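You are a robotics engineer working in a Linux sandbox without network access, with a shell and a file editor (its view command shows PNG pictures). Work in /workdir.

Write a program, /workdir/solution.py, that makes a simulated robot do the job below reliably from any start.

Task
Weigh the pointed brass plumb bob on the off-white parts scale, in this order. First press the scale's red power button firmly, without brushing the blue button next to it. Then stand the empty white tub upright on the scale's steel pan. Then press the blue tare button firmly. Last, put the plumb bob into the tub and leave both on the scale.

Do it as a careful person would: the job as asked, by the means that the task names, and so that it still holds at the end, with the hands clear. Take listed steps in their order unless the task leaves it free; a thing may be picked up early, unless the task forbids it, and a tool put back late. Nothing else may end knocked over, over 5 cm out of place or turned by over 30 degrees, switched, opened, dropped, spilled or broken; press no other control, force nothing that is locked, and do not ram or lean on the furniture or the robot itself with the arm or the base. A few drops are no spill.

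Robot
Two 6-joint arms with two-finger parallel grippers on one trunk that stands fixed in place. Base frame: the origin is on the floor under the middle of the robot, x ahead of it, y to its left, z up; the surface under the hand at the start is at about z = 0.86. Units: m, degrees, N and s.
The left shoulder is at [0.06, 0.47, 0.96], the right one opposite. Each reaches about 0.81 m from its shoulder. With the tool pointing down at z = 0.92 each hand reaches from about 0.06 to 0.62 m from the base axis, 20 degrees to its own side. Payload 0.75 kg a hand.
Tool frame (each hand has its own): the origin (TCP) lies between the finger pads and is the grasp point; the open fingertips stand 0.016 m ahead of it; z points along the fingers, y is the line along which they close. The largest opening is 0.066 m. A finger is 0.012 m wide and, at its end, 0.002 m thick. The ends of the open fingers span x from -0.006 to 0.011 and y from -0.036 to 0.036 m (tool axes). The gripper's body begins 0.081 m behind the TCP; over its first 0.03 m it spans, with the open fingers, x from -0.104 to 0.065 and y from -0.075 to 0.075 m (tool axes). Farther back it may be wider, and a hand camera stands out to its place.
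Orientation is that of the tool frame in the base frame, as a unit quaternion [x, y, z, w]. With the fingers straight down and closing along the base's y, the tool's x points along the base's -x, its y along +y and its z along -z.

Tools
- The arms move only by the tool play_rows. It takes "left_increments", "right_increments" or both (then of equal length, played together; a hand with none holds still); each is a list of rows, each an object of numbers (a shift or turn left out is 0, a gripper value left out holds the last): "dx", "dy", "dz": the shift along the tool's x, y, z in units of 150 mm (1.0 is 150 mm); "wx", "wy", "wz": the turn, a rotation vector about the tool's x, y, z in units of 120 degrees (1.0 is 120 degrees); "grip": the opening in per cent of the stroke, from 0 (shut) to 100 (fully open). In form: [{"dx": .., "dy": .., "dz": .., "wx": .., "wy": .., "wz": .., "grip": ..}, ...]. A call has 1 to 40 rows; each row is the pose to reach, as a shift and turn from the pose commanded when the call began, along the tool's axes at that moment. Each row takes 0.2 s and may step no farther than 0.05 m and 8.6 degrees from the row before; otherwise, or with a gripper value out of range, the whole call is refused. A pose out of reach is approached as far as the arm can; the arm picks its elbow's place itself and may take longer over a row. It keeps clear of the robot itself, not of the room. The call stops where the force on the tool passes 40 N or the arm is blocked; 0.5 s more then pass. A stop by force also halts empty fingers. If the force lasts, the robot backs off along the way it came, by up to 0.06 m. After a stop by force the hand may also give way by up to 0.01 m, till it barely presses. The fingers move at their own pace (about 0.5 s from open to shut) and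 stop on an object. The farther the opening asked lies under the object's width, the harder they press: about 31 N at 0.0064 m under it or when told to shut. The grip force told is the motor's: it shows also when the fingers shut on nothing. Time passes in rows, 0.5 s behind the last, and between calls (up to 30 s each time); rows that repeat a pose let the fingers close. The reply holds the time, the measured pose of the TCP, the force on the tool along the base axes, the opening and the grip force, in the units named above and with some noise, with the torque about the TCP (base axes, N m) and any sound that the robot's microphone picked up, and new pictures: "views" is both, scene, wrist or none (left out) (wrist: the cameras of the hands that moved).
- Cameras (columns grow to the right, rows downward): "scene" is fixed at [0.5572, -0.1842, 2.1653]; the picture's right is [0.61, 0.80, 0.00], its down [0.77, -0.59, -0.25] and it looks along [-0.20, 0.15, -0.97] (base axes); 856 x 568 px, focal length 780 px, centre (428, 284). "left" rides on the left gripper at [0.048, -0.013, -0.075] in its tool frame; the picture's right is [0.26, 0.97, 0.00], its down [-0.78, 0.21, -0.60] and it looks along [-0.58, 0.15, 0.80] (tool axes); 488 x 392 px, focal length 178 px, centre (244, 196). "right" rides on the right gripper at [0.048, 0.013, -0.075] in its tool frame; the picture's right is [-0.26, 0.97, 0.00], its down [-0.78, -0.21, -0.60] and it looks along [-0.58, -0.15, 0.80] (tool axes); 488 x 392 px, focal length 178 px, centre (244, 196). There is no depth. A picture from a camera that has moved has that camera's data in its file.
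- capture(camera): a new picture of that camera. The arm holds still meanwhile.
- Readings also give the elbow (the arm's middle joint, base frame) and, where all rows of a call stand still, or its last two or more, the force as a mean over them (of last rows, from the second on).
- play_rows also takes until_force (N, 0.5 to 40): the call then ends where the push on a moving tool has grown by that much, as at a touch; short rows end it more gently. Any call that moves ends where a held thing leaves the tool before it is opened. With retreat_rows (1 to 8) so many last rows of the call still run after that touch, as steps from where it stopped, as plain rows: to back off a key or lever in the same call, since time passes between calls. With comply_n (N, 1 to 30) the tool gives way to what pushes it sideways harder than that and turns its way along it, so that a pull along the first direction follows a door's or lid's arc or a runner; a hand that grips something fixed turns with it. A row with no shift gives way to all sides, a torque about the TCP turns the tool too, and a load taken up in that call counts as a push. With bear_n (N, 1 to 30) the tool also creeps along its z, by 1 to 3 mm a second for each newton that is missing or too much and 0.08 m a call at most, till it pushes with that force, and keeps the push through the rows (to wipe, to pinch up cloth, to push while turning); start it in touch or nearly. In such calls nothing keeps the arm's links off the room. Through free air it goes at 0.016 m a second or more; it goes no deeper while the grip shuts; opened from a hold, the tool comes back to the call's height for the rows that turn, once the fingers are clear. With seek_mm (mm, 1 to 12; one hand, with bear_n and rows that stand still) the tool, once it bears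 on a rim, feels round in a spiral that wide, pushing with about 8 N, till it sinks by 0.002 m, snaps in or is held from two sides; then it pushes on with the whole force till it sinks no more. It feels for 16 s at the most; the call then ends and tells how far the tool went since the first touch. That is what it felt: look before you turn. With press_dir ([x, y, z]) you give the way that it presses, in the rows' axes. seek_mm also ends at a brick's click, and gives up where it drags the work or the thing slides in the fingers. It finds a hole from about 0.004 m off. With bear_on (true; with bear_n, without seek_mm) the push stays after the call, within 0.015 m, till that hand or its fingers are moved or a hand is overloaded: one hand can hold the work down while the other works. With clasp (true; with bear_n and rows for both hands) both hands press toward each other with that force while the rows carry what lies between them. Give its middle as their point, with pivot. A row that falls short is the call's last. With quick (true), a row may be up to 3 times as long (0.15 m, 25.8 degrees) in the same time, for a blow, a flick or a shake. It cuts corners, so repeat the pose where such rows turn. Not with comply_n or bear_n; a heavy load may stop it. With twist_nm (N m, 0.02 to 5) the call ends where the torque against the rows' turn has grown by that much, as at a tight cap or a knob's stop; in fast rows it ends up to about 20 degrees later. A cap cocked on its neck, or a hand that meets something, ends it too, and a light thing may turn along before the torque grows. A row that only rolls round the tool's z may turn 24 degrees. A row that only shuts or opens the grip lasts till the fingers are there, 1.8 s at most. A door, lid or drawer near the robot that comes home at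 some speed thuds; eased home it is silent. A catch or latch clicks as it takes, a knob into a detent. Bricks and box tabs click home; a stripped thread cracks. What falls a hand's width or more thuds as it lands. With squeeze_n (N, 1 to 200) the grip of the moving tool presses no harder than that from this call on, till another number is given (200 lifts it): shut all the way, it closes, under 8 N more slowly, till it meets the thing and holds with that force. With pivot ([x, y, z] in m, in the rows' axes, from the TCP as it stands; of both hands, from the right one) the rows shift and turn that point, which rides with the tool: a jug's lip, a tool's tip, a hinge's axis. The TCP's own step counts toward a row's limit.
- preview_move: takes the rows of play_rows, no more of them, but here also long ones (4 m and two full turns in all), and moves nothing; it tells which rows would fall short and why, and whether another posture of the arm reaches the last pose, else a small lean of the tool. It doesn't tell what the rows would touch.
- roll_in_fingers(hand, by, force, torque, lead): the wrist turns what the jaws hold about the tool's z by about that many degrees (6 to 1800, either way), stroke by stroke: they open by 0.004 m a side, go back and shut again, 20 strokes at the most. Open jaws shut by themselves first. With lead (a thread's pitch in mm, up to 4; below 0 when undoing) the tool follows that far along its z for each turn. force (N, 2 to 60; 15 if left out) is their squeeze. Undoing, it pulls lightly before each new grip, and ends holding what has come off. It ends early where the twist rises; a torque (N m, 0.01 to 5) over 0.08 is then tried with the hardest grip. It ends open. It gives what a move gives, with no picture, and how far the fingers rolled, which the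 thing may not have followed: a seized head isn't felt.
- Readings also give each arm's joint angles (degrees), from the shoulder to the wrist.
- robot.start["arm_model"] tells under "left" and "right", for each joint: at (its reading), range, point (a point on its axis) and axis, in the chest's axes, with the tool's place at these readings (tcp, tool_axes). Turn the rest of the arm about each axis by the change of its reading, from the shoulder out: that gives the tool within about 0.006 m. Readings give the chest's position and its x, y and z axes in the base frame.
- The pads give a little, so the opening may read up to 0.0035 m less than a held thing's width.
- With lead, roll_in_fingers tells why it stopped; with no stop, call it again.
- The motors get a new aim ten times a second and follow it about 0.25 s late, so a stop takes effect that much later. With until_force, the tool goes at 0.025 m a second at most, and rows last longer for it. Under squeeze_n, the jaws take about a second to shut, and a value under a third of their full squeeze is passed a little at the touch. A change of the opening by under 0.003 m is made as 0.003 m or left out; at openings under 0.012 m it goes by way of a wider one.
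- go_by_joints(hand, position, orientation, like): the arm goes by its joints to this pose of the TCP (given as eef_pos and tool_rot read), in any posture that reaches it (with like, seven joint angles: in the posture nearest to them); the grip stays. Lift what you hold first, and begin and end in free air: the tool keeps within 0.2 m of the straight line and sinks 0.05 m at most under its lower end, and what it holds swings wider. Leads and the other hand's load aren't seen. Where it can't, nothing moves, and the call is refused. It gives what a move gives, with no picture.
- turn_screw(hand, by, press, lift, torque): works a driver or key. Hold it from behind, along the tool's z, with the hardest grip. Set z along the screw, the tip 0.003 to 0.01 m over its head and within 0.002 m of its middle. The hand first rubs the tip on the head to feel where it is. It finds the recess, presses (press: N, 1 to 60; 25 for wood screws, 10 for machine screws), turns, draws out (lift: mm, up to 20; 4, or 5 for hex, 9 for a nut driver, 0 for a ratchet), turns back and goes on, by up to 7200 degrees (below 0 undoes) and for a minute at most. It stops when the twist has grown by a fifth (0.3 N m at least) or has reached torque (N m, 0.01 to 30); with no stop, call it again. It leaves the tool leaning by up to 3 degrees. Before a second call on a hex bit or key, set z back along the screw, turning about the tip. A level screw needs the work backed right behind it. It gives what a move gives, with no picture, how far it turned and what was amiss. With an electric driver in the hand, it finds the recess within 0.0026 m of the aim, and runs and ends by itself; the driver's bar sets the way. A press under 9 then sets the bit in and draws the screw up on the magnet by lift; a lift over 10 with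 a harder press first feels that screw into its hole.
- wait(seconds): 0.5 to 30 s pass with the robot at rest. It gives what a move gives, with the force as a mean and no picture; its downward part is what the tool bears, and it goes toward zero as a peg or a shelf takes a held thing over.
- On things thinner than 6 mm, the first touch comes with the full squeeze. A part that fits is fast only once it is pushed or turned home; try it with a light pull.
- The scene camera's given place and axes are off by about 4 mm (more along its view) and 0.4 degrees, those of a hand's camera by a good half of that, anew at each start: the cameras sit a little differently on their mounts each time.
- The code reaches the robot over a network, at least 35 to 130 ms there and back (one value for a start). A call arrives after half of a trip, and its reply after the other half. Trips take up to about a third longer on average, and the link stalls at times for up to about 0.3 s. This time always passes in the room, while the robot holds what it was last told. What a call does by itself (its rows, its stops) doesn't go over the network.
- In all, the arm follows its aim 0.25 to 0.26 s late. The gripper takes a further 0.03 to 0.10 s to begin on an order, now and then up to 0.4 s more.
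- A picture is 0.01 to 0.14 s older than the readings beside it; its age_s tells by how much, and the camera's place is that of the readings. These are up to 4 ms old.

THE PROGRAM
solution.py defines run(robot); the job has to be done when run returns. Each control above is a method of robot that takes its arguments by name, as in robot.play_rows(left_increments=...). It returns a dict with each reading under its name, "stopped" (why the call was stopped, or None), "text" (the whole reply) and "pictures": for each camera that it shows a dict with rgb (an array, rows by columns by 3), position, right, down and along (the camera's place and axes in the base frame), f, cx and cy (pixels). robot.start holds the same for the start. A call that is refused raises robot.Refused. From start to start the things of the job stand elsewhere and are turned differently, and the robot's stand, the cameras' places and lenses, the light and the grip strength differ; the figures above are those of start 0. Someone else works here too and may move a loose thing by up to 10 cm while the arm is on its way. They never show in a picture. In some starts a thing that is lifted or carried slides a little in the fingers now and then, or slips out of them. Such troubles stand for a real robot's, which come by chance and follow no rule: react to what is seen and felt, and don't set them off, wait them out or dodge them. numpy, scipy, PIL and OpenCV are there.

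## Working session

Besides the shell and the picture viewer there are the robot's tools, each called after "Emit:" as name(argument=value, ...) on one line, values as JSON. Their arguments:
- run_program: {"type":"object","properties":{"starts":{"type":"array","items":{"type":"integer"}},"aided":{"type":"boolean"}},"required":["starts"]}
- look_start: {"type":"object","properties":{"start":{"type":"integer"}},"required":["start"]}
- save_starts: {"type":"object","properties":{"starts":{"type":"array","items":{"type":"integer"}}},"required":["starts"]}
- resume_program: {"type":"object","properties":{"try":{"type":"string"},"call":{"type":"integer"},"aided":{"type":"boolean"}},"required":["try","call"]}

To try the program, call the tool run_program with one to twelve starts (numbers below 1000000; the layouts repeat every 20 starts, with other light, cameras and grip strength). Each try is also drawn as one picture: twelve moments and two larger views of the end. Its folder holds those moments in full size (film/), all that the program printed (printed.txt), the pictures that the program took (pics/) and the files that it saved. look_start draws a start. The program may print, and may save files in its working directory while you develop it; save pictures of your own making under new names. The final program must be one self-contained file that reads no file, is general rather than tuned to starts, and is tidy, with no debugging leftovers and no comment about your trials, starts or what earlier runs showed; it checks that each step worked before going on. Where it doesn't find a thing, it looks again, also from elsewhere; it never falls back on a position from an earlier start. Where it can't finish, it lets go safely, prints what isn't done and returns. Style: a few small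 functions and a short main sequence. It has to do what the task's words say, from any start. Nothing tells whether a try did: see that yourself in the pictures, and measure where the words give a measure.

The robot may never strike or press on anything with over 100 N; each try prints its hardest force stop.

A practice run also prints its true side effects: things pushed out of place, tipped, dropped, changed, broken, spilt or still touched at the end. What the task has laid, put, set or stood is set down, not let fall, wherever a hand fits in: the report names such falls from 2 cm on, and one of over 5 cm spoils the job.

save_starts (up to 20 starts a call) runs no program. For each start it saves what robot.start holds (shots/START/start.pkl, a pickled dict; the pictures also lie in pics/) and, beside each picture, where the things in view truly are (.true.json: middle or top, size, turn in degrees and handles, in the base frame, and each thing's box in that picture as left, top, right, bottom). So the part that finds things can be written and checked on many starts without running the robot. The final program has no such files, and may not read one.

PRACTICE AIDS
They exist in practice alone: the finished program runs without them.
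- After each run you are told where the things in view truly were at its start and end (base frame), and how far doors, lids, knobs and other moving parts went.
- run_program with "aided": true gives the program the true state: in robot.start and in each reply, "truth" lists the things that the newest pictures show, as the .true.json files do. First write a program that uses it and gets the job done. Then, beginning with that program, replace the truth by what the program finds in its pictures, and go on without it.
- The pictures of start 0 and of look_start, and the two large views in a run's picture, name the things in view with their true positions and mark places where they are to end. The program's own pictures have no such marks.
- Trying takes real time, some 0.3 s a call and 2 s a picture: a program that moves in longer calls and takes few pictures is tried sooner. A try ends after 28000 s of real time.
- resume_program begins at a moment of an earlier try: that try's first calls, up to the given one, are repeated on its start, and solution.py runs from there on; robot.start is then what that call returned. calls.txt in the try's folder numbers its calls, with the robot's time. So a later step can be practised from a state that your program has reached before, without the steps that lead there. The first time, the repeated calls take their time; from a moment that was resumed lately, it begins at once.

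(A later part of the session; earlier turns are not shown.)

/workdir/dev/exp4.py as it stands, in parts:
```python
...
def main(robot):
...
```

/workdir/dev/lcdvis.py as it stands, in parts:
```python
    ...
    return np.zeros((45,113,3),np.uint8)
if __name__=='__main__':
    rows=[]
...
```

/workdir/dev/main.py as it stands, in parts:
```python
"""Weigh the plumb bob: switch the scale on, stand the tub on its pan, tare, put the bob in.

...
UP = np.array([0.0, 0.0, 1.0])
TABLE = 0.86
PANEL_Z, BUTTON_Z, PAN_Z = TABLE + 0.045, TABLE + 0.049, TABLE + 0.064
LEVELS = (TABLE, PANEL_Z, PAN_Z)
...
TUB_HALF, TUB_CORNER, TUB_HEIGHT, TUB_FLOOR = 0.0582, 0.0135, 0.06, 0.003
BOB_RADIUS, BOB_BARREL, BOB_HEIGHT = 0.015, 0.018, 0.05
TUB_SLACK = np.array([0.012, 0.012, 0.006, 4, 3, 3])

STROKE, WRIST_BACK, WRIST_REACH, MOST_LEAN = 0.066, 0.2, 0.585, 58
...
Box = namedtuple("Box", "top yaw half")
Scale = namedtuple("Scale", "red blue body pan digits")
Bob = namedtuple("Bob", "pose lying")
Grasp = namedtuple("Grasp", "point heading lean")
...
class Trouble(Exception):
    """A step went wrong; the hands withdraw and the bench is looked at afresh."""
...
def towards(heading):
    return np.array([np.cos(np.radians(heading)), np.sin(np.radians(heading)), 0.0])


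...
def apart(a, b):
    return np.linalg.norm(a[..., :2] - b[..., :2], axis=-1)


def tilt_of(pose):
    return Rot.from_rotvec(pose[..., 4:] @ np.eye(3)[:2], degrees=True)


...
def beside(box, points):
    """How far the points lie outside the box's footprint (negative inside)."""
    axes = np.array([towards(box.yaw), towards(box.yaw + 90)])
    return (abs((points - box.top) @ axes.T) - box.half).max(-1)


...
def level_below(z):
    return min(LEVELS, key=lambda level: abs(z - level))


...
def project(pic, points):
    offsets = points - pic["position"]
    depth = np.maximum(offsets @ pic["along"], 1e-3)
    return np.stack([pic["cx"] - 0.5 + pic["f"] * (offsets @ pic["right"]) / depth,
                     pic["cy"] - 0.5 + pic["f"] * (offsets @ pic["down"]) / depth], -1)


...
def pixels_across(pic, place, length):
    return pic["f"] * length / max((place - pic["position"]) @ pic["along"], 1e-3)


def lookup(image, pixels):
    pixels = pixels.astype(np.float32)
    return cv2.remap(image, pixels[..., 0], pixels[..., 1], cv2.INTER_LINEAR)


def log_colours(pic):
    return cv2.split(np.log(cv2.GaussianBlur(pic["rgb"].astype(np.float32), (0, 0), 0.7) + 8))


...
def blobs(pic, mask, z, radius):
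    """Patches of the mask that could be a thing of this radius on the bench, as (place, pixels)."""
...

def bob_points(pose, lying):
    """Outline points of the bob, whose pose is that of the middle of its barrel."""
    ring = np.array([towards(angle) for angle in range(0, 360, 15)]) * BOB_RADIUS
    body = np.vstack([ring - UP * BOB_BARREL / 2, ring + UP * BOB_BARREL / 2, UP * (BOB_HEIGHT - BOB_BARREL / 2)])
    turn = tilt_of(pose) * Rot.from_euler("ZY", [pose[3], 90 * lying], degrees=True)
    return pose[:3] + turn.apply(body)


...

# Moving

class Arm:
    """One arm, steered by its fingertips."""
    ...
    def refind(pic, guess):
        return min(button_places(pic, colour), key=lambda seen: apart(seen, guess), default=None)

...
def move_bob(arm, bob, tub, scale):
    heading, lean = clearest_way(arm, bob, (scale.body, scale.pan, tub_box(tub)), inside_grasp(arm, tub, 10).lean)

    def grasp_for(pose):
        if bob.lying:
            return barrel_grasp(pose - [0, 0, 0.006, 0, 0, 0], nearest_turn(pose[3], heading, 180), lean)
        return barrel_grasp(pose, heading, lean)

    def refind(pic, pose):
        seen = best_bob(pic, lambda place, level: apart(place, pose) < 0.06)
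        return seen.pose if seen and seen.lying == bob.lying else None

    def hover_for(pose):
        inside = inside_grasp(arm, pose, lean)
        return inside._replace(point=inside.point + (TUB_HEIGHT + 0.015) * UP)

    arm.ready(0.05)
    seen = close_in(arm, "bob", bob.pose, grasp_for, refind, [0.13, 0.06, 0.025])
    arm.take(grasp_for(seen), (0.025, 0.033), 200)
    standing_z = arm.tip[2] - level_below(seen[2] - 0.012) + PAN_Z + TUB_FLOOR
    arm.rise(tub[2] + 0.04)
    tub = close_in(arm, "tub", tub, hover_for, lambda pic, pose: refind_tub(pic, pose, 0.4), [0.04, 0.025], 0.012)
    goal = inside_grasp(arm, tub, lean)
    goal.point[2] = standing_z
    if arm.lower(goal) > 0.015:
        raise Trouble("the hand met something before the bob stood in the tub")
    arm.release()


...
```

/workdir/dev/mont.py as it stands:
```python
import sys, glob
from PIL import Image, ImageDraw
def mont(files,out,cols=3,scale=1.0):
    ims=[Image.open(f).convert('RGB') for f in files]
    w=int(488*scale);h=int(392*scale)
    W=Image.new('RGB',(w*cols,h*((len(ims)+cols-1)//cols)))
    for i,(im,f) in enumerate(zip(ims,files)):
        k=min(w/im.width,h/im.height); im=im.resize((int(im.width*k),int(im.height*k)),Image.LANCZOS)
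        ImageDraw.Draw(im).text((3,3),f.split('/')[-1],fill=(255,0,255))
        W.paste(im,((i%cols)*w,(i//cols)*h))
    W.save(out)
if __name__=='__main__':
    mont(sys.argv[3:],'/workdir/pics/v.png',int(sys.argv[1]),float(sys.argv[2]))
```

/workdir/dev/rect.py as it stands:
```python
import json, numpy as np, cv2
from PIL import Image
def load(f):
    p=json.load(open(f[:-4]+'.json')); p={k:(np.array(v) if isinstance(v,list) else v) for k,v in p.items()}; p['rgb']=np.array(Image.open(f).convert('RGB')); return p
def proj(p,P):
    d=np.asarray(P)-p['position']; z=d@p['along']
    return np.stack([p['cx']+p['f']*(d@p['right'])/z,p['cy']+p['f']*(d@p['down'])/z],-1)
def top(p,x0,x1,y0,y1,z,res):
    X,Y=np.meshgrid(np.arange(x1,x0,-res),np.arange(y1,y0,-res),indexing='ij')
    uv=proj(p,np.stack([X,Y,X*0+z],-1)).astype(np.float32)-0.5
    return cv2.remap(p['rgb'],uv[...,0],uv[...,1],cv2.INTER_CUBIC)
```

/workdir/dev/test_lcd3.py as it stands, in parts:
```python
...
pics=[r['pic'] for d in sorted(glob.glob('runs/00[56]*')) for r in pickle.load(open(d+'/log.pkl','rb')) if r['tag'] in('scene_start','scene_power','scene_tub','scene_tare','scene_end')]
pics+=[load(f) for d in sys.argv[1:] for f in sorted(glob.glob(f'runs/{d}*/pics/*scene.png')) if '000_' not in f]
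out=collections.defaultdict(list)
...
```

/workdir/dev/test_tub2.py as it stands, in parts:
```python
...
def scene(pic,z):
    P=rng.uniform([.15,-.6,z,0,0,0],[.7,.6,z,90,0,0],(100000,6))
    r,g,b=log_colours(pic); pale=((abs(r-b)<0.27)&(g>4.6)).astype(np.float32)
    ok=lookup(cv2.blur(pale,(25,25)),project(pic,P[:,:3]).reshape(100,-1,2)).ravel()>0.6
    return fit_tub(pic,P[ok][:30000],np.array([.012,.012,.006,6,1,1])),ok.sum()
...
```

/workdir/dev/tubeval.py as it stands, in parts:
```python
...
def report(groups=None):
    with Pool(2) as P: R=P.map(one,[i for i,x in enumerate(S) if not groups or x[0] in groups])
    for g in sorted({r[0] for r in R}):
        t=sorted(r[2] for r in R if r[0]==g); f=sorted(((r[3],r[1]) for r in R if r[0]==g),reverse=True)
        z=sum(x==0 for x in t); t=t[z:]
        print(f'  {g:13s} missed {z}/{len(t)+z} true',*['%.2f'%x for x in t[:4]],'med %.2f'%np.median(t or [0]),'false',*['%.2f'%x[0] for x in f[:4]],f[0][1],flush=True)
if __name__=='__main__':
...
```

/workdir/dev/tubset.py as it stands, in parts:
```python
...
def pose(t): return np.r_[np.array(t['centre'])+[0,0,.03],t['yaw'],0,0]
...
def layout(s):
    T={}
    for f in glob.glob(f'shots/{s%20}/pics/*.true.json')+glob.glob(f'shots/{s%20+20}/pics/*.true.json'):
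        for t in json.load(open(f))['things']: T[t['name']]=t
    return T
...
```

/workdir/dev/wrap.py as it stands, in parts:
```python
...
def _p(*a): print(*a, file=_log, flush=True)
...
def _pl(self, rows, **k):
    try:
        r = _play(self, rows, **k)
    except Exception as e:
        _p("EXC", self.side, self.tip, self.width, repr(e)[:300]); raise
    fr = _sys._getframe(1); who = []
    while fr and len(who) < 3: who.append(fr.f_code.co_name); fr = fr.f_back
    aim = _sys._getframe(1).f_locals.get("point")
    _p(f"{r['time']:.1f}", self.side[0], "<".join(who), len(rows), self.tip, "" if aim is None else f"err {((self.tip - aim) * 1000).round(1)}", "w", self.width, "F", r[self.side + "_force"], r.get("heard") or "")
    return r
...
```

View /workdir/pics/v.png

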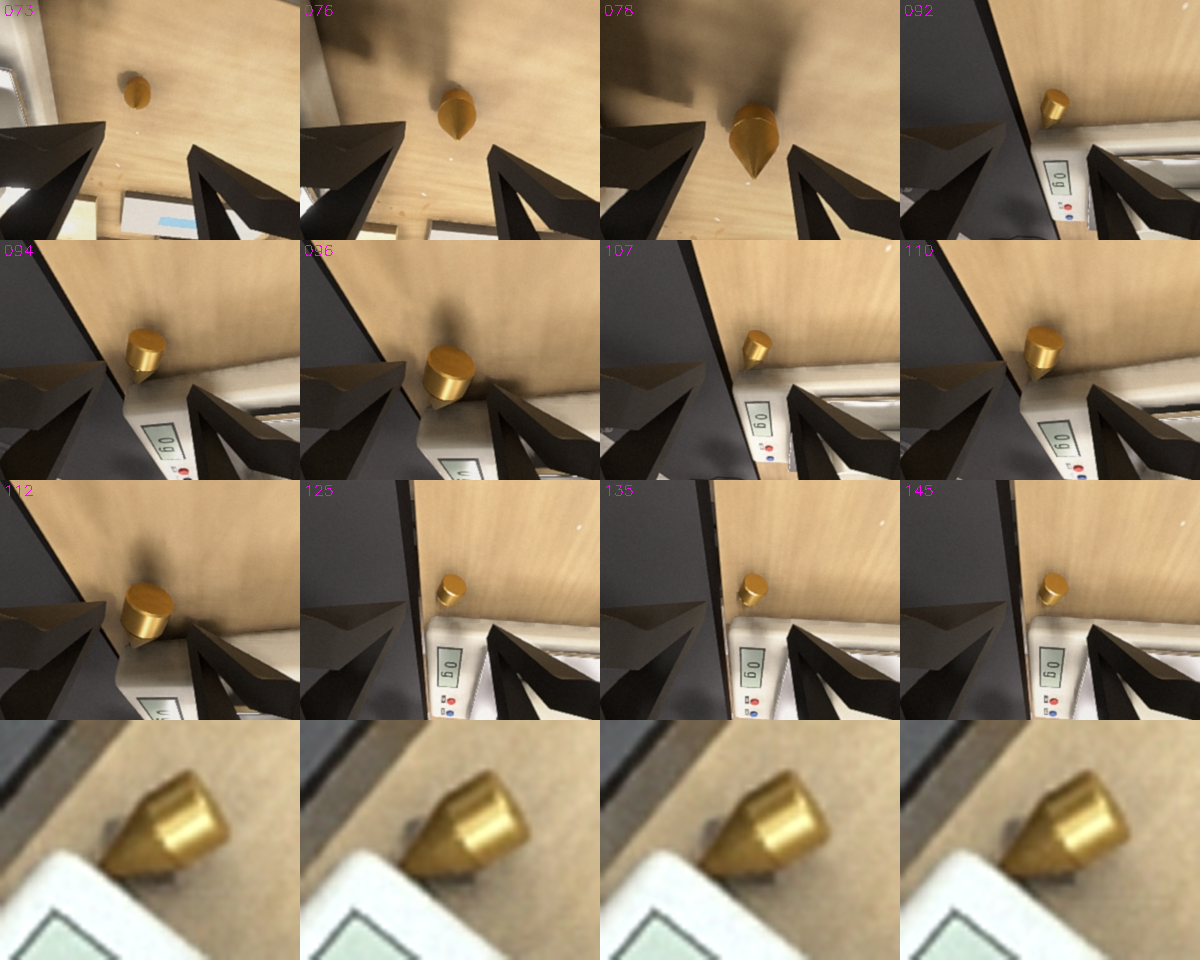

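```bash
cd /workdir && python3 - <<'E'
s=open('dev/main.py').read()
def rep(a,b):
    global s
    assert s.count(a)==1,(s.count(a),a)
    s=s.replace(a,b)
a=s.index('def bob_points'); b=s.index('# Moving')
s=s[:a]+'''def bob_points(pose, pitch):
    """Outline points of the bob, whose pose is that of the middle of its barrel."""
    ring = np.array([towards(angle) for angle in range(0, 360, 15)]) * BOB_RADIUS
    body = np.vstack([ring - UP * BOB_BARREL / 2, ring + UP * BOB_BARREL / 2, UP * (BOB_HEIGHT - BOB_BARREL / 2)])
    return pose[:3] + (tilt_of(pose) * Rot.from_euler("ZY", [pose[3], pitch], degrees=True)).apply(body)


def fit_bob(pic, brass, patch, foot, yaw, pitch):
    """Fit the bob's silhouette to a patch; returns a merit (edge contrast less misfit) and the bob."""
    guess = np.r_[foot - bob_points(np.zeros(6), pitch)[:, 2].min() * UP, yaw, 0, 0]
    ways = np.array([towards(angle)[:2] for angle in range(0, 360, 18)]).T
    extent = (patch @ ways).max(0) + 0.3
    tolerance = 0.5 + 0.02 * pixels_across(pic, foot, BOB_RADIUS)

    def misfit(pose):
        outline = (project(pic, bob_points(pose, pitch)) @ ways).max(0)
        return np.r_[(outline - extent) / tolerance, (pose - guess)[2:] / [0.003, 1000, 3, 3]]

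    fit = least_squares(misfit, guess, x_scale=[0.01, 0.01, 0.01, 30, 10, 10], loss="soft_l1", max_nfev=15)
    corners = project(pic, bob_points(fit.x, pitch))
    edge = corners[(corners @ ways).argmax(0)]
    inner, outer = lookup(brass, np.array([edge - 2 * ways.T, edge + 2 * ways.T]))
    contrast = min(np.percentile(inner - outer, 35), 0.5)
    return contrast - 0.02 * fit.cost - 0.05 * (pitch > 0), Bob(fit.x, pitch > 0, foot[2])


def best_bob(pic, possible, postures, needed):
    """The best fitting bob in these postures, among the places for which possible(place, level) holds."""
    r, g, b = log_colours(pic)
    brass = (g - b) * (r > g)
    fits = [(needed, None)]
    for limit, level in product((0.35, 0.45, 0.55, 0.65), LEVELS):
        mask = cv2.morphologyEx((brass > limit).astype(np.uint8), cv2.MORPH_OPEN, np.ones((3, 3)))
        for place, patch in blobs(pic, mask, level + 0.02, BOB_RADIUS):
            if possible(place, level):
                fits += [fit_bob(pic, brass, patch, np.r_[place[:2], level], *posture) for posture in postures]
    return max(fits, key=lambda fit: fit[0])[1]


def find_bob(pic, scale):
    def supported(place, level):
        off_body, off_pan = beside(scale.body, place), beside(scale.pan, place)
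        return {TABLE: off_body > -0.015, PANEL_Z: off_body < -0.015 and off_pan > 0, PAN_Z: off_pan < 0}[level]

    return best_bob(pic, supported, [(0, 0), *product((0, 120, 240), LYING_PITCHES)], 0)


def refind_bob(pic, bob, pose):
    postures = list(product([pose[3]], LYING_PITCHES if bob.lying else [0]))
    seen = best_bob(pic, lambda place, level: level == bob.level and apart(place, pose) < 0.06, postures, -0.15)
    return seen and seen.pose


'''+s[b:]
rep('"pose lying")','"pose lying level")')
rep("BOB_RADIUS, BOB_BARREL, BOB_HEIGHT = 0.015, 0.018, 0.05\n","BOB_RADIUS, BOB_BARREL, BOB_HEIGHT = 0.015, 0.018, 0.05\nLYING_PITCHES = (90, 115)  # on its barrel, on its cone\n")
rep('''    def refind(pic, pose):
        seen = best_bob(pic, lambda place, level: apart(place, pose) < 0.06)
        return seen.pose if seen and seen.lying == bob.lying else None

''','')
rep('grasp_for, refind, [0.13, 0.06, 0.025])','grasp_for, lambda pic, pose: refind_bob(pic, bob, pose), [0.13, 0.06, 0.025])')
rep("level_below(seen[2] - 0.012)","bob.level")
open('dev/main.py','w').write(s)
E
cat > dev/tbob.py <<'E'
import sys,glob; sys.path.insert(0,'dev')
import numpy as np
import main as M
from rect import load
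np.set_printoptions(precision=4,suppress=True,linewidth=200)
red=np.array([0.25,0.015,0.909]); sc=M.Scale(red,red,M.Box(red+[0.1,0.035,0],0,(0.14,0.11)),M.Box(red+[0.135,0.035,0.015],0,(0.095,0.1)),1)
f0=M.fit_bob; L=[]
def f(*a):
    r=f0(*a); L.append((round(r[0],2),a[-1])); return r
M.fit_bob=f
bob=None
for fn in sorted(glob.glob('runs/015_start211/pics/*.png')):
    n=int(fn.split('/')[-1][:3]); p=load(fn); L.clear()
    if not 68<n<146 or 'right' in fn: continue
    if 'scene' in fn: bob=M.find_bob(p,sc); pose=bob.pose
    else: pose=M.refind_bob(p,bob,pose)
    print(fn[-13:],pose,{k:max(m for m,q in L if q==k) for k in {q for m,q in L}})
    if pose is None: pose=bob.pose
E
python3 dev/tbob.py
```

```text
069_scene.png [ 0.2977  0.2589  0.8687  0.7229  1.4862 -0.3528] {0: np.float64(0.38), 90: np.float64(0.0), 115: np.float64(0.16)}
070_scene.png [ 0.298   0.2588  0.8686 31.1197  3.2441  0.082 ] {0: np.float64(0.39), 90: np.float64(-0.0), 115: np.float64(0.16)}
/073_left.png [ 0.302   0.2461  0.8662 37.4969 -0.9209 -1.3705] {0: np.float64(0.41)}
/076_left.png [ 0.303   0.249   0.8615 15.5279 -0.9533 -1.8123] {0: np.float64(0.35)}
/078_left.png [ 0.3018  0.2501  0.8633 12.5699 -1.0647 -1.6923] {0: np.float64(0.34)}
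086_scene.png [  0.2439   0.1983   0.8747 248.4266 -26.6826   1.4631] {0: np.float64(-0.38), 90: np.float64(0.04), 115: np.float64(0.01)}
087_scene.png [  0.2439   0.198    0.8748 248.4744 -27.146    1.4145] {0: np.float64(-0.36), 90: np.float64(0.05), 115: np.float64(0.02)}
088_scene.png [  0.2439   0.1981   0.8748 248.4603 -27.0573   1.3506] {0: np.float64(-0.39), 90: np.float64(0.06), 115: np.float64(0.04)}
/092_left.png [  0.248    0.194    0.8733 240.2655   6.0681  -1.9236] {90: np.float64(0.22), 115: np.float64(0.13)}
/094_left.png [  0.2474   0.1943   0.873  243.9321  17.8037  -1.3789] {90: np.float64(0.11), 115: np.float64(0.02)}
/096_left.png [  0.2465   0.1962   0.8744 251.8858  -2.4525   0.3181] {90: np.float64(-0.02), 115: np.float64(0.01)}
102_scene.png [  0.2438   0.1982   0.8746 248.3365 -27.2934   1.2001] {0: np.float64(-0.39), 90: np.float64(0.07), 115: np.float64(0.05)}
103_scene.png [  0.2437   0.1988   0.8747 248.4225 -26.1988   1.1776] {0: np.float64(-0.44), 90: np.float64(0.08), 115: np.float64(0.06)}
104_scene.png [  0.2439   0.1985   0.8747 248.3347 -26.3281   1.5718] {0: np.float64(-0.44), 90: np.float64(0.04), 115: np.float64(0.03)}
/107_left.png [  0.2484   0.1939   0.874  242.1045   7.4916  -2.0468] {90: np.float64(0.2), 115: np.float64(0.14)}
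/110_left.png [  0.2472   0.194    0.8716 244.3946  16.8652  -1.3831] {90: np.float64(0.15), 115: np.float64(-0.02)}
/112_left.png [  0.2474   0.1985   0.8777 250.8355  -2.4435   1.2339] {90: np.float64(-0.01), 115: np.float64(0.02)}
120_scene.png [  0.2363   0.2009   0.8746 259.201  -24.2916   0.6726] {0: np.float64(-0.48), 90: np.float64(0.07), 115: np.float64(0.03)}
121_scene.png [  0.2363   0.2006   0.8747 258.2137 -25.6136   0.5519] {0: np.float64(-0.43), 90: np.float64(0.07), 115: np.float64(0.03)}
122_scene.png [  0.2363   0.2009   0.8746 259.1454 -24.1274   0.7332] {0: np.float64(-0.43), 90: np.float64(0.09), 115: np.float64(0.05)}
/125_left.png [  0.2396   0.1951   0.8774 251.5064   4.452   -0.8697] {90: np.float64(0.07), 115: np.float64(0.27)}
130_scene.png [  0.2363   0.2002   0.8747 258.4346 -26.4119   0.51  ] {0: np.float64(-0.46), 90: np.float64(0.06), 115: np.float64(0.02)}
131_scene.png [  0.2362   0.2009   0.8746 259.1621 -24.2409   0.7606] {0: np.float64(-0.45), 90: np.float64(0.08), 115: np.float64(0.04)}
132_scene.png [  0.2363   0.2006   0.8747 257.8435 -26.2575   0.5855] {0: np.float64(-0.38), 90: np.float64(0.08), 115: np.float64(0.05)}
/135_left.png [  0.2397   0.1948   0.8766 250.8428   3.7207  -0.8259] {90: np.float64(0.07), 115: np.float64(0.22)}
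140_scene.png [  0.2363   0.2005   0.8747 257.9018 -26.2612   0.5138] {0: np.float64(-0.46), 90: np.float64(0.08), 115: np.float64(0.04)}
141_scene.png [  0.2364   0.2005   0.8748 257.9909 -25.7866   0.4744] {0: np.float64(-0.43), 90: np.float64(0.07), 115: np.float64(0.05)}
142_scene.png [  0.2363   0.2005   0.8748 258.2873 -25.7512   0.4894] {0: np.float64(-0.47), 90: np.float64(0.07), 115: np.float64(0.04)}
/145_left.png [  0.2395   0.1925   0.8727 256.2219  11.1488  -0.381 ] {90: np.float64(0.07), 115: np.float64(0.23)}
```

```bash
cd /workdir && cat > dev/vis3.py <<'E'
import sys,glob; sys.path.insert(0,'dev')
import numpy as np, cv2
import main as M
from rect import load
red=np.array([0.25,0.015,0.909]); sc=M.Scale(red,red,M.Box(red+[0.1,0.035,0],0,(0.14,0.11)),M.Box(red+[0.135,0.035,0.015],0,(0.095,0.1)),1)
top=[];bot=[]
for n in ('088_scene','122_scene','096_left','112_left','125_left'):
    p=load(f'runs/015_start211/pics/{n}.png'); r,g,b=M.log_colours(p); br=(g-b)*(r>g)
    u=M.project(p,np.array([.242,.193,.875])).astype(int); h=24 if 'scene' in n or '125' in n else 48
    sl=np.s_[u[1]-h:u[1]+h,u[0]-h:u[0]+h]
    top.append(cv2.resize(p['rgb'][sl],(288,288),interpolation=cv2.INTER_NEAREST))
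    q=np.digitize(br[sl],[.35,.45,.55,.65,.9]); bot.append(cv2.resize(np.array([[0,0,0],[0,0,160],[0,150,0],[200,200,0],[255,100,0],[255,255,255]],np.uint8)[q],(288,288),interpolation=cv2.INTER_NEAREST))
cv2.imwrite('pics/v.png',np.vstack([np.hstack(top),np.hstack(bot)])[...,::-1])
E
python3 dev/vis3.py
```

```text
(no output)
```

View /workdir/pics/v.png

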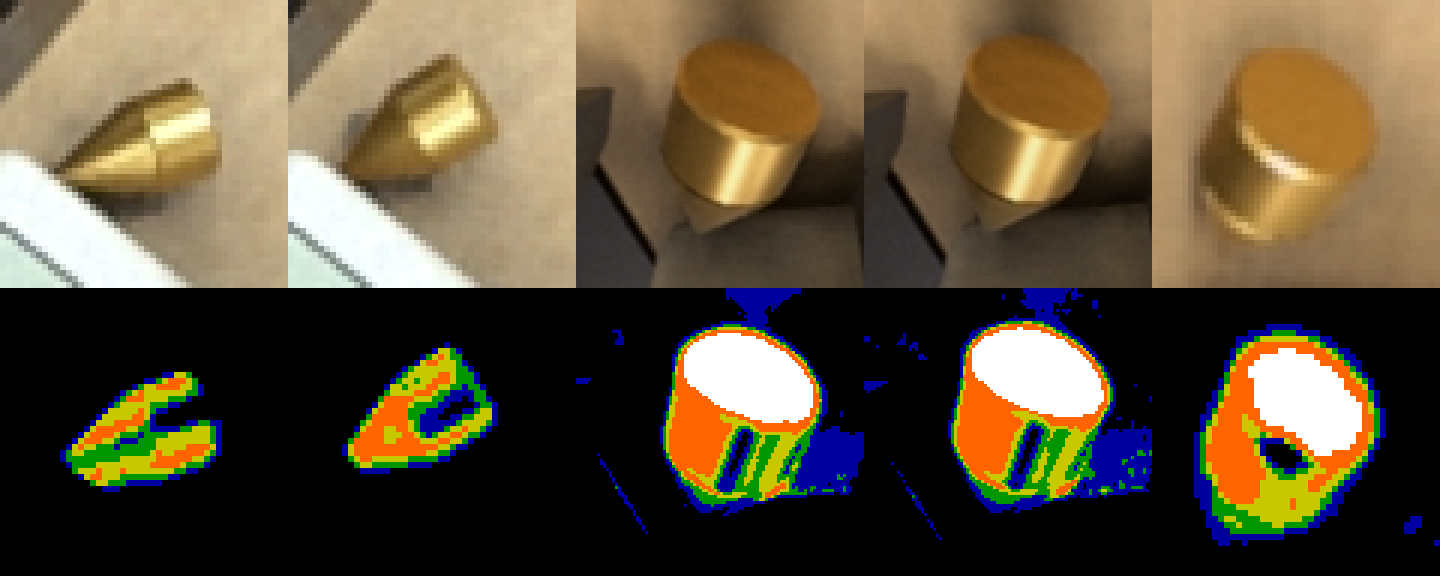

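```bash
cd /workdir && cat > dev/bobeval.py <<'E'
import sys,glob,json,inspect; sys.path.insert(0,'dev')
import numpy as np, cv2
import main as M
from rect import load
from multiprocessing import Pool
cv2.setNumThreads(1)
def sc_of(T):
    pan=np.array(T['scale']['top']); return M.Scale(None,None,M.Box(pan+[-.035,0,-.019],0,(.14,.11)),M.Box(pan,0,(.095,.1)),0)
def layout(s):
    T={}
    for f in glob.glob(f'shots/{s%20}/pics/*.true.json')+glob.glob(f'shots/{s%20+20}/pics/*.true.json'):
        for t in json.load(open(f))['things']: T[t['name']]=t
    return T
S=[]
for s in list(range(0,40,2))+list(range(100,120)):
    T=layout(s)
    for c in ('scene','left','right'): S.append((c,f'shots/{s}/pics/000_{c}.png',sc_of(T),np.array(T['plumb bob']['centre'])))
for d in sorted(glob.glob('runs/01[345]*')):
    s=int(d.split('start')[1]); T=layout(s); fs=sorted(glob.glob(d+'/pics/*scene.png'))
    if s==48: continue
    S.append(('parked',fs[1],sc_of(T),np.array(T['plumb bob']['centre'])))
    if s!=211: S.append(('intub',fs[-1],sc_of(T),np.array(T['scale']['top'])))
for n in ('088','104','122','142'): S.append(('lying',f'runs/015_start211/pics/{n}_scene.png',sc_of(layout(211)),np.array([.238,.19,0])))
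def one(x):
    g,f,sc,p=x; L=[]; f0=M.fit_bob
    def ff(*a): r=f0(*a); L.append(r); return r
    M.fit_bob=ff; M.find_bob(load(f),sc); M.fit_bob=f0
    t=max([(m,b.lying) for m,b in L if M.apart(b.pose,p)<.045],default=(-9,False))
    return g,f,t[0],t[1],max([m for m,b in L if M.apart(b.pose,p)>=.045],default=-9)
if __name__=='__main__':
    src=inspect.getsource(M.best_bob)
    for v in sys.argv[1:]:
        if v=='close': exec(src.replace("(brass > limit).astype(np.uint8)","cv2.morphologyEx((brass > limit).astype(np.uint8), cv2.MORPH_CLOSE, np.ones((5, 5)))"),M.__dict__)
        if v=='closeonly': exec(src.replace("MORPH_OPEN, np.ones((3, 3))","MORPH_CLOSE, np.ones((3, 3))"),M.__dict__)
        print(v)
        with Pool(2) as P: R=P.map(one,S)
        for g in ('scene','left','right','parked','intub','lying'):
            r=[x for x in R if x[0]==g]; t=sorted(x[2] for x in r if x[2]>-9); f=sorted([(x[4],x[1]) for x in r],reverse=True)
            print(f'  {g:7s} n {len(r)} seen {len(t)} lying {sum(x[3] for x in r if x[2]>-.2)} true',*['%.2f'%x for x in t[:6]],'med %.2f'%np.median(t or [0]),'false',*['%.2f'%x[0] for x in f[:4]],f[0][1])
E
time python3 dev/bobeval.py main close
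```

```text
main
  scene   n 40 seen 39 lying 0 true -0.24 0.02 0.22 0.23 0.30 0.30 med 0.42 false -0.14 -0.28 -0.28 -0.33 shots/102/pics/000_scene.png
  left    n 40 seen 28 lying 1 true -0.20 -0.04 0.01 0.16 0.21 0.22 med 0.39 false 0.06 0.03 -0.04 -0.17 shots/10/pics/000_left.png
  right   n 40 seen 4 lying 0 true -2.18 -0.37 -0.36 -0.31 med -0.37 false -0.03 -0.21 -0.21 -0.25 shots/14/pics/000_right.png
  parked  n 20 seen 20 lying 0 true 0.29 0.35 0.36 0.36 0.37 0.37 med 0.40 false -0.22 -0.23 -0.36 -0.41 runs/015_start202/pics/006_scene.png
  intub   n 19 seen 19 lying 0 true 0.04 0.10 0.12 0.15 0.16 0.17 med 0.25 false -0.23 -0.29 -0.40 -0.43 runs/013_start45/pics/108_scene.png
  lying   n 4 seen 4 lying 4 true 0.04 0.06 0.07 0.09 med 0.06 false -0.84 -1.22 -1.22 -1.23 runs/015_start211/pics/122_scene.png
close
  scene   n 40 seen 39 lying 0 true -0.11 0.04 0.22 0.23 0.30 0.30 med 0.41 false -0.21 -0.23 -0.24 -0.28 shots/38/pics/000_scene.png
  left    n 40 seen 28 lying 1 true -0.20 -0.08 -0.00 0.16 0.21 0.22 med 0.39 false 0.06 -0.05 -0.17 -0.19 shots/10/pics/000_left.png
  right   n 40 seen 4 lying 0 true -2.18 -0.36 -0.33 -0.31 med -0.35 false 0.05 -0.16 -0.18 -0.25 shots/14/pics/000_right.png
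  parked  n 20 seen 20 lying 0 true 0.29 0.35 0.35 0.36 0.37 0.37 med 0.40 false 0.01 -0.30 -0.32 -0.38 runs/013_start45/pics/006_scene.png
  intub   n 19 seen 19 lying 0 true 0.04 0.10 0.12 0.15 0.16 0.17 med 0.25 false -0.14 -0.20 -0.22 -0.40 runs/015_start210/pics/114_scene.png
  lying   n 4 seen 4 lying 4 true 0.04 0.06 0.07 0.09 med 0.06 false -0.45 -0.45 -0.50 -0.58 runs/015_start211/pics/122_scene.png
real	1m41.870s
user	3m19.659s
sys	0m0.583s
```

```bash
cd /workdir && python3 - <<'E'
s=open('dev/main.py').read()
def rep(a,b):
    global s
    assert s.count(a)==1,(s.count(a),a)
    s=s.replace(a,b)
rep("def best_bob(pic, possible, postures, needed):","def best_bob(pic, possible, postures):")
rep("fits = [(needed, None)]","fits = [(-0.12, None)]")
rep("LYING_PITCHES)], 0)","LYING_PITCHES)])")
rep("postures, -0.15)","postures)")
rep("0.05 * (pitch > 0)","0.03 * (pitch > 0)")
open('dev/main.py','w').write(s)
w=open('dev/wrap.py').read()
w=w.replace('''"w", self.width, "F"''','''"w", self.width, r[self.side + "_finger_force"], "F"''')
open('dev/wrap.py','w').write(w)
open('dev/drop.py','w').write('''

import time as _time
_r = np.random.default_rng(int(_time.time() * 1000) % 100000)
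_pl2 = Arm.play
_left = {"bob": DROP_BOB, "tub": DROP_TUB}
def _drop(self, rows, **k):
    what = "bob" if self.width > 0.02 else "tub"
    if self.taken_from and _left[what] and len(rows) > 3 and "dx" in rows[0] and _r.random() < (0.4 if self.tip[2] < 0.95 else 1):
        _left[what] -= 1
        n = int(_r.integers(2, len(rows)))
        _pl2(self, rows[:n] + [dict(rows[n - 1], grip=min(100, 100 * (self.width + 0.012) / STROKE))] * 2)
        _p("DROP", what, self.tip); print("DROP", what, self.tip)
        _pl2(self, [{"dz": -0.15}]); _pl2(self, [{"grip": 0}])
        raise Trouble("dropped")
    return _pl2(self, rows, **k)
Arm.play = _drop
''')
E
(cat dev/main.py dev/wrap.py; echo "DROP_BOB, DROP_TUB = 2, 0"; cat dev/drop.py) > solution.py
```

```text
(no output)
```

Emit:
run_program(starts=[211,200,202,203,209,216])

```text
start 211: the program ran to its end; ended at 288 s after 184 calls; force stops 0; side effects: plumb bob was dropped, not set down; plumb bob was let fall 12 cm into its place; picture: runs/016_start211/film.png
truly, at the start (base frame, m): scale power button middle [0.25, 0.015, 0.908], slid to -0.0 (shut 0.0, open 0.003); weighing tub middle [0.283, -0.289, 0.89], turned -164.0 degrees; scale top [0.385, 0.05, 0.924], turned -90.0 degrees; scale tare button middle [0.25, -0.028, 0.908], slid to -0.0 (shut 0.0, open 0.003); plumb bob middle [0.301, 0.257, 0.885], turned 148.0 degrees; scale pan middle [0.385, 0.05, 0.921], slid to -0.0 (shut -0.002, open 0.01); parts scale middle [0.35, 0.05, 0.882], turned -90.0 degrees; pine offcut middle [0.57, -0.17, 0.879], turned -88.0 degrees; subfloor sample middle [0.57, -0.28, 0.879], turned -90.0 degrees; filled panel middle [0.615, 0.06, 0.869], turned -90.0 degrees; brass bar pull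 middle [0.58, -0.412, 0.869], turned 0.0 degrees
truly, at the end (base frame, m): scale power button middle [0.25, 0.016, 0.908], slid to -0.0 (shut 0.0, open 0.003); weighing tub middle [0.389, 0.045, 0.954], turned 178.0 degrees; scale top [0.385, 0.051, 0.924], turned -90.0 degrees; scale tare button middle [0.25, -0.027, 0.908], slid to -0.0 (shut 0.0, open 0.003); plumb bob middle [0.351, 0.144, 0.949], turned 93.0 degrees; tags bin middle [0.56, -0.63, 0.88], turned 0.0 degrees; hanging cleat middle [0.55, 0.81, 0.88], turned -90.0 degrees; brass bar pull middle [0.58, -0.504, 0.869], turned -1.0 degrees; brass bar pull middle [0.58, -0.458, 0.869], turned 0.0 degrees; pulls bin middle [0.58, -0.46, 0.887], turned 0.0 degrees; marked drawer front middle [0.55, 0.43, 0.869], turned -88.0 degrees
truly, parts that move: scale power button slides from 0 (shut) to 3 (open) mm: -0 at the start, -0 to 3 on the way, -0 at the end; scale tare button slides from 0 (shut) to 3 (open) mm: -0 at the start, -0 to 3 on the way, -0 at the end; scale pan slides from -2 (shut) to 10 (open) mm: -0 at the start, -0 to 1.8 on the way, 0.4 at the end
DROP bob [0.3531 0.1304 1.052 ]
Looking again: dropped
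Looking again: the bob is not where it was seen
Looking again: the bob is not where it was seen
Looking again: the bob is not where it was seen
Looking again: the bob is not where it was seen
Looking again: the bob is not where it was seen
Looking again: the bob is not where it was seen
Looking again: the bob is not where it was seen
Looking again: the bob is not where it was seen
Looking again: the bob is not where it was seen
Looking again: the bob is not where it was seen
Looking again: the bob is not where it was seen
Looking again: the bob is not where it was seen
Not done: put the bob into the tub.

start 200: the program ran to its end; ended at 913 s after 555 calls; force stops 0; side effects: weigh tub tipped; weigh tub is still touched; weigh tub was dropped, not set down; picture: runs/016_start200/film.png
truly, at the start (base frame, m): scale power button middle [0.3, 0.015, 0.908], slid to -0.0 (shut 0.0, open 0.003); weighing tub middle [0.404, -0.182, 0.89], turned -68.0 degrees; scale top [0.435, 0.05, 0.924], turned -90.0 degrees; scale tare button middle [0.3, -0.028, 0.908], slid to -0.0 (shut 0.0, open 0.003); plumb bob middle [0.359, 0.209, 0.885], turned -180.0 degrees; scale pan middle [0.435, 0.05, 0.921], slid to -0.0 (shut -0.002, open 0.01); parts scale middle [0.4, 0.05, 0.882], turned -90.0 degrees; pine offcut middle [0.62, -0.17, 0.879], turned -88.0 degrees
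truly, at the end (base frame, m): scale power button middle [0.3, 0.016, 0.908], slid to -0.0 (shut 0.0, open 0.003); weighing tub middle [0.192, 0.004, 0.876], turned 0.0 degrees; scale top [0.435, 0.051, 0.924], turned -90.0 degrees; scale tare button middle [0.3, -0.027, 0.908], slid to -0.0 (shut 0.0, open 0.003); plumb bob middle [0.426, 0.054, 0.938], turned -169.0 degrees; tags bin middle [0.61, -0.63, 0.88], turned 0.0 degrees; index card middle [0.58, -0.8, 0.861], turned -90.0 degrees
truly, parts that move: scale power button slides from 0 (shut) to 3 (open) mm: -0 at the start, -0 to 3 on the way, -0 at the end; scale tare button slides from 0 (shut) to 3 (open) mm: -0 at the start, -0 to 3 on the way, -0 at the end; scale pan slides from -2 (shut) to 10 (open) mm: -0 at the start, -0 to 1.2 on the way, 0.3 at the end; green screw gun bit turns from 0 (shut) to 360 (open) degrees: -0 at the start, -0 to -0 on the way, -0 at the end; right cleat screw slides from 0 (shut) to 20 (open) mm: 0 at the start, 0 to 0 on the way, 0 at the end; cordless drill bit turns from 0 (shut) to 360 (open) degrees: 0 at the start, 0 to 0 on the way, 0 at the end; middle cleat screw slides from 0 (shut) to 20 (open) mm: 0 at the start, 0 to 0 on the way, 0 at the end
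Looking again: the tub is not where it was seen
DROP bob [0.3922 0.1337 1.0554]
Looking again: dropped
DROP bob [0.4262 0.0591 1.0671]
Looking again: dropped
Looking again: the tub is nowhere to be seen
Looking again: the tub is nowhere to be seen
Looking again: the tub is nowhere to be seen
Looking again: the tub is nowhere to be seen
Looking again: the tub is nowhere to be seen
Looking again: the tub is nowhere to be seen
Looking again: the tub is nowhere to be seen
Looking again: the tub is nowhere to be seen
Looking again: the tub is nowhere to be seen
Looking again: the tub is nowhere to be seen
Not done: put the bob into the tub.

start 202: the program ran to its end; ended at 185 s after 127 calls; force stops 0; side effects: none; picture: runs/016_start202/film.png
truly, at the start (base frame, m): scale power button middle [0.25, 0.065, 0.908], slid to -0.0 (shut 0.0, open 0.003); weighing tub middle [0.347, -0.269, 0.89], turned -39.0 degrees; scale top [0.385, 0.1, 0.924], turned -90.0 degrees; scale tare button middle [0.25, 0.022, 0.908], slid to -0.0 (shut 0.0, open 0.003); plumb bob middle [0.331, 0.382, 0.885], turned 122.0 degrees; scale pan middle [0.385, 0.1, 0.921], slid to -0.0 (shut -0.002, open 0.01); parts scale middle [0.35, 0.1, 0.882], turned -90.0 degrees; pine offcut middle [0.57, -0.12, 0.879], turned -88.0 degrees; subfloor sample middle [0.57, -0.23, 0.879], turned -90.0 degrees; filled panel middle [0.615, 0.11, 0.869], turned -90.0 degrees
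truly, at the end (base frame, m): scale power button middle [0.252, 0.059, 0.909], slid to -0.0 (shut 0.0, open 0.003); weighing tub middle [0.383, 0.096, 0.954], turned -86.0 degrees; scale top [0.386, 0.096, 0.924], turned -89.0 degrees; scale tare button middle [0.253, 0.016, 0.909], slid to -0.0 (shut 0.0, open 0.003); plumb bob middle [0.384, 0.108, 0.939], turned -115.0 degrees; index card middle [0.53, -0.75, 0.861], turned -90.0 degrees; tags bin middle [0.56, -0.58, 0.88], turned 0.0 degrees; marked drawer front middle [0.55, 0.48, 0.869], turned -88.0 degrees; brass bar pull middle [0.58, -0.454, 0.869], turned -1.0 degrees
truly, parts that move: scale power button slides from 0 (shut) to 3 (open) mm: -0 at the start, -0 to 3 on the way, -0 at the end; scale tare button slides from 0 (shut) to 3 (open) mm: -0 at the start, -0 to 3 on the way, -0 at the end; scale pan slides from -2 (shut) to 10 (open) mm: -0 at the start, -0 to 1.7 on the way, 0.4 at the end
DROP bob [0.3373 0.3836 0.9963]
Looking again: dropped
DROP bob [0.3468 0.2583 1.0367]
Looking again: dropped
Done: the bob is in the tub on the tared scale.

start 203: the program ran to its end; ended at 177 s after 128 calls; force stops 0; side effects: none; picture: runs/016_start203/film.png
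truly, at the start (base frame, m): scale power button middle [0.25, 0.015, 0.908], slid to -0.0 (shut 0.0, open 0.003); weighing tub middle [0.349, -0.266, 0.89], turned 31.0 degrees; scale top [0.385, 0.05, 0.924], turned -90.0 degrees; scale tare button middle [0.25, -0.028, 0.908], slid to -0.0 (shut 0.0, open 0.003); plumb bob middle [0.271, 0.291, 0.885], turned 21.0 degrees; scale pan middle [0.385, 0.05, 0.921], slid to -0.0 (shut -0.002, open 0.01); parts scale middle [0.35, 0.05, 0.882], turned -90.0 degrees; pine offcut middle [0.57, -0.17, 0.879], turned -88.0 degrees; subfloor sample middle [0.57, -0.28, 0.879], turned -90.0 degrees; filled panel middle [0.615, 0.06, 0.869], turned -90.0 degrees; brass bar pull middle [0.58, -0.412, 0.869], turned 0.0 degrees
truly, at the end (base frame, m): scale power button middle [0.25, 0.016, 0.908], slid to -0.0 (shut 0.0, open 0.003); weighing tub middle [0.383, 0.054, 0.954], turned -4.0 degrees; scale top [0.385, 0.051, 0.924], turned -90.0 degrees; scale tare button middle [0.25, -0.027, 0.908], slid to -0.0 (shut 0.0, open 0.003); plumb bob middle [0.385, 0.072, 0.942], turned -3.0 degrees; tags bin middle [0.56, -0.63, 0.88], turned 0.0 degrees; index card middle [0.53, -0.8, 0.861], turned -90.0 degrees; brass bar pull middle [0.58, -0.504, 0.869], turned -1.0 degrees; marked drawer front middle [0.55, 0.43, 0.869], turned -88.0 degrees; pulls bin middle [0.58, -0.46, 0.887], turned 0.0 degrees
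truly, parts that move: scale power button slides from 0 (shut) to 3 (open) mm: -0 at the start, -0 to 3 on the way, -0 at the end; scale tare button slides from 0 (shut) to 3 (open) mm: -0 at the start, -0 to 3 on the way, -0 at the end; scale pan slides from -2 (shut) to 10 (open) mm: -0 at the start, -0 to 1.1 on the way, 0.4 at the end
DROP bob [0.3005 0.2473 1.0285]
Looking again: dropped
DROP bob [0.2973 0.2504 0.9211]
Looking again: dropped
Done: the bob is in the tub on the tared scale.

start 209: the program ran to its end; ended at 981 s after 598 calls; force stops 0; side effects: weigh tub tipped; picture: runs/016_start209/film.png
truly, at the start (base frame, m): scale power button middle [0.4, -0.035, 0.908], slid to -0.0 (shut 0.0, open 0.003); weighing tub middle [0.414, -0.352, 0.89], turned -4.0 degrees; scale top [0.535, 0.0, 0.924], turned -90.0 degrees; scale tare button middle [0.4, -0.078, 0.908], slid to -0.0 (shut 0.0, open 0.003); plumb bob middle [0.556, 0.283, 0.885], turned -159.0 degrees; parts scale middle [0.5, 0.0, 0.882], turned -90.0 degrees; scale pan middle [0.535, 0.0, 0.921], slid to -0.0 (shut -0.002, open 0.01)
truly, at the end (base frame, m): scale power button middle [0.4, -0.036, 0.908], slid to -0.0 (shut 0.0, open 0.003); weighing tub middle [0.574, 0.035, 0.984], turned 85.0 degrees; scale top [0.535, -0.001, 0.924], turned -90.0 degrees; scale tare button middle [0.4, -0.079, 0.908], slid to -0.0 (shut 0.0, open 0.003); plumb bob middle [0.578, 0.248, 0.871], turned -16.0 degrees
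truly, parts that move: scale power button slides from 0 (shut) to 3 (open) mm: -0 at the start, -0 to 3 on the way, -0 at the end; scale tare button slides from 0 (shut) to 3 (open) mm: -0 at the start, -0 to 3 on the way, -0 at the end; scale pan slides from -2 (shut) to 10 (open) mm: -0 at the start, -0 to 2 on the way, 0.1 at the end; right cleat screw slides from 0 (shut) to 20 (open) mm: 0 at the start, 0 to 0 on the way, 0 at the end; pack d release button turns from 0 (shut) to 12 (open) degrees: -0 at the start, -0 to -0 on the way, -0 at the end; green screw gun bit turns from 0 (shut) to 360 (open) degrees: -0 at the start, -0 to -0 on the way, -0 at the end; cordless drill bit turns from 0 (shut) to 360 (open) degrees: 0 at the start, 0 to 0 on the way, 0 at the end; green screw gun trigger slides from 0 (shut) to 9 (open) mm: -0 at the start, -0 to -0 on the way, -0 at the end
DROP bob [0.5418 0.1203 1.0568]
Looking again: dropped
DROP bob [0.5751 0.0967 1.0467]
Looking again: dropped
Looking again: the tub is nowhere to be seen
Looking again: the tub is nowhere to be seen
Looking again: the tub is nowhere to be seen
Looking again: the tub is nowhere to be seen
Looking again: the tub is nowhere to be seen
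Looking again: the tub is nowhere to be seen
Looking again: the tub is nowhere to be seen
Looking again: the tub is nowhere to be seen
Looking again: the tub is nowhere to be seen
Looking again: the tub is nowhere to be seen
Looking again: the tub is nowhere to be seen
Not done: put the bob into the tub.

start 216: the program ran to its end; ended at 139 s after 93 calls; force stops 0; side effects: plumb bob was dropped, not set down; plumb bob was let fall 12 cm into its place; picture: runs/016_start216/film.png
truly, at the start (base frame, m): scale power button middle [0.25, 0.115, 0.908], slid to -0.0 (shut 0.0, open 0.003); weighing tub middle [0.36, -0.143, 0.89], turned -16.0 degrees; scale top [0.385, 0.15, 0.924], turned -90.0 degrees; scale tare button middle [0.25, 0.072, 0.908], slid to -0.0 (shut 0.0, open 0.003); plumb bob middle [0.239, 0.314, 0.885], turned 93.0 degrees; scale pan middle [0.385, 0.15, 0.921], slid to -0.0 (shut -0.002, open 0.01); parts scale middle [0.35, 0.15, 0.882], turned -90.0 degrees; pine offcut middle [0.57, -0.07, 0.879], turned -88.0 degrees; filled panel middle [0.615, 0.16, 0.869], turned -90.0 degrees; subfloor sample middle [0.57, -0.18, 0.879], turned -90.0 degrees; marked drawer front middle [0.55, 0.53, 0.869], turned -88.0 degrees
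truly, at the end (base frame, m): scale power button middle [0.25, 0.115, 0.908], slid to -0.0 (shut 0.0, open 0.003); weighing tub middle [0.364, 0.151, 0.954], turned -65.0 degrees; scale top [0.385, 0.15, 0.924], turned -90.0 degrees; scale tare button middle [0.25, 0.072, 0.908], slid to -0.0 (shut 0.0, open 0.003); plumb bob middle [0.338, 0.161, 0.942], turned 19.0 degrees; index card middle [0.53, -0.7, 0.861], turned -90.0 degrees; marked drawer front middle [0.55, 0.53, 0.869], turned -88.0 degrees; tags bin middle [0.56, -0.53, 0.88], turned 0.0 degrees
truly, parts that move: scale power button slides from 0 (shut) to 3 (open) mm: -0 at the start, -0 to 3 on the way, -0 at the end; scale tare button slides from 0 (shut) to 3 (open) mm: -0 at the start, -0 to 3 on the way, -0 at the end; scale pan slides from -2 (shut) to 10 (open) mm: -0 at the start, -0 to 1.1 on the way, 0.4 at the end
Looking again: the tub is not where it was seen
DROP bob [0.3518 0.1801 1.0528]
Looking again: dropped
Done: the bob is in the tub on the tared scale.
```

```bash
cd /workdir && grep -A22 DROP runs/016_start211/out.txt | grep -v "button_pl\|fit_rim" | cut -c1-190; cd runs/016_start211/pics; python3 /workdir/dev/mont.py 3 1 $(ls *left.png | sed -n '5,6p') $(ls *scene.png | tail -1) $(ls ../../016_start209/pics/*scene.png | tail -1) $(ls ../../016_start200/pics/*scene.png | tail -1) $(ls ../../016_start202/pics/*scene.png | tail -1)
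```

```text
DROP bob [0.3531 0.1304 1.052 ]
105.3 l _drop<go<close_in 1 [0.3514 0.1318 1.071 ]  w 0.0413 0.1 F [-8.5, 9.0, -8.9] 
106.3 l _drop<go<close_in 1 [0.3512 0.132  1.0714]  w 0.0 17.2 F [-6.5, 8.9, -7.4] 
108.7 l _drop<go<ready 9 [0.3242 0.4679 1.076 ]  w 0.0 18.3 F [7.9, 0.2, 0.4] 
110.7 l _drop<go<park 7 [0.242  0.6576 1.0811]  w 0.0 17.6 F [-5.1, -6.6, -5.1] 
  find_scale red [0.2481 0.0172 0.909 ] pan [0.383  0.0526 0.924 ] yaw 0.2 digits 3
  best_bob Bob(pose=array([ 0.3499,  0.1675,  0.8683,  1.5451,  9.0993, -0.9781]), lying=False, level=np.float64(0.86))
  clearest_way (np.float64(-86.19099789326941), 18)
115.1 l _drop<go<ready 7 [0.3196 0.4726 1.08  ]  w 0.0495 0.1 F [-10.5, 0.3, -6.7] 
118.3 l _drop<go<close_in 13 [0.347  0.212  0.9847]  w 0.0495 0.2 F [-8.9, 8.5, -1.7] 
  best_bob None
119.7 l _drop<go<rise 4 [0.3499 0.2082 1.0388]  w 0.0495 0.1 F [-0.7, 0.6, -9.1] 
123.0 l _drop<go<ready 13 [0.3199 0.4683 1.0804]  w 0.0495 0.2 F [2.3, -1.8, -7.8] 
124.9 l _drop<go<park 7 [0.2451 0.6573 1.0828]  w 0.0495 0.0 F [-6.5, -8.2, -6.3] 
  find_scale red [0.2482 0.0172 0.909 ] pan [0.3832 0.0522 0.924 ] yaw 0.0 digits 3
```

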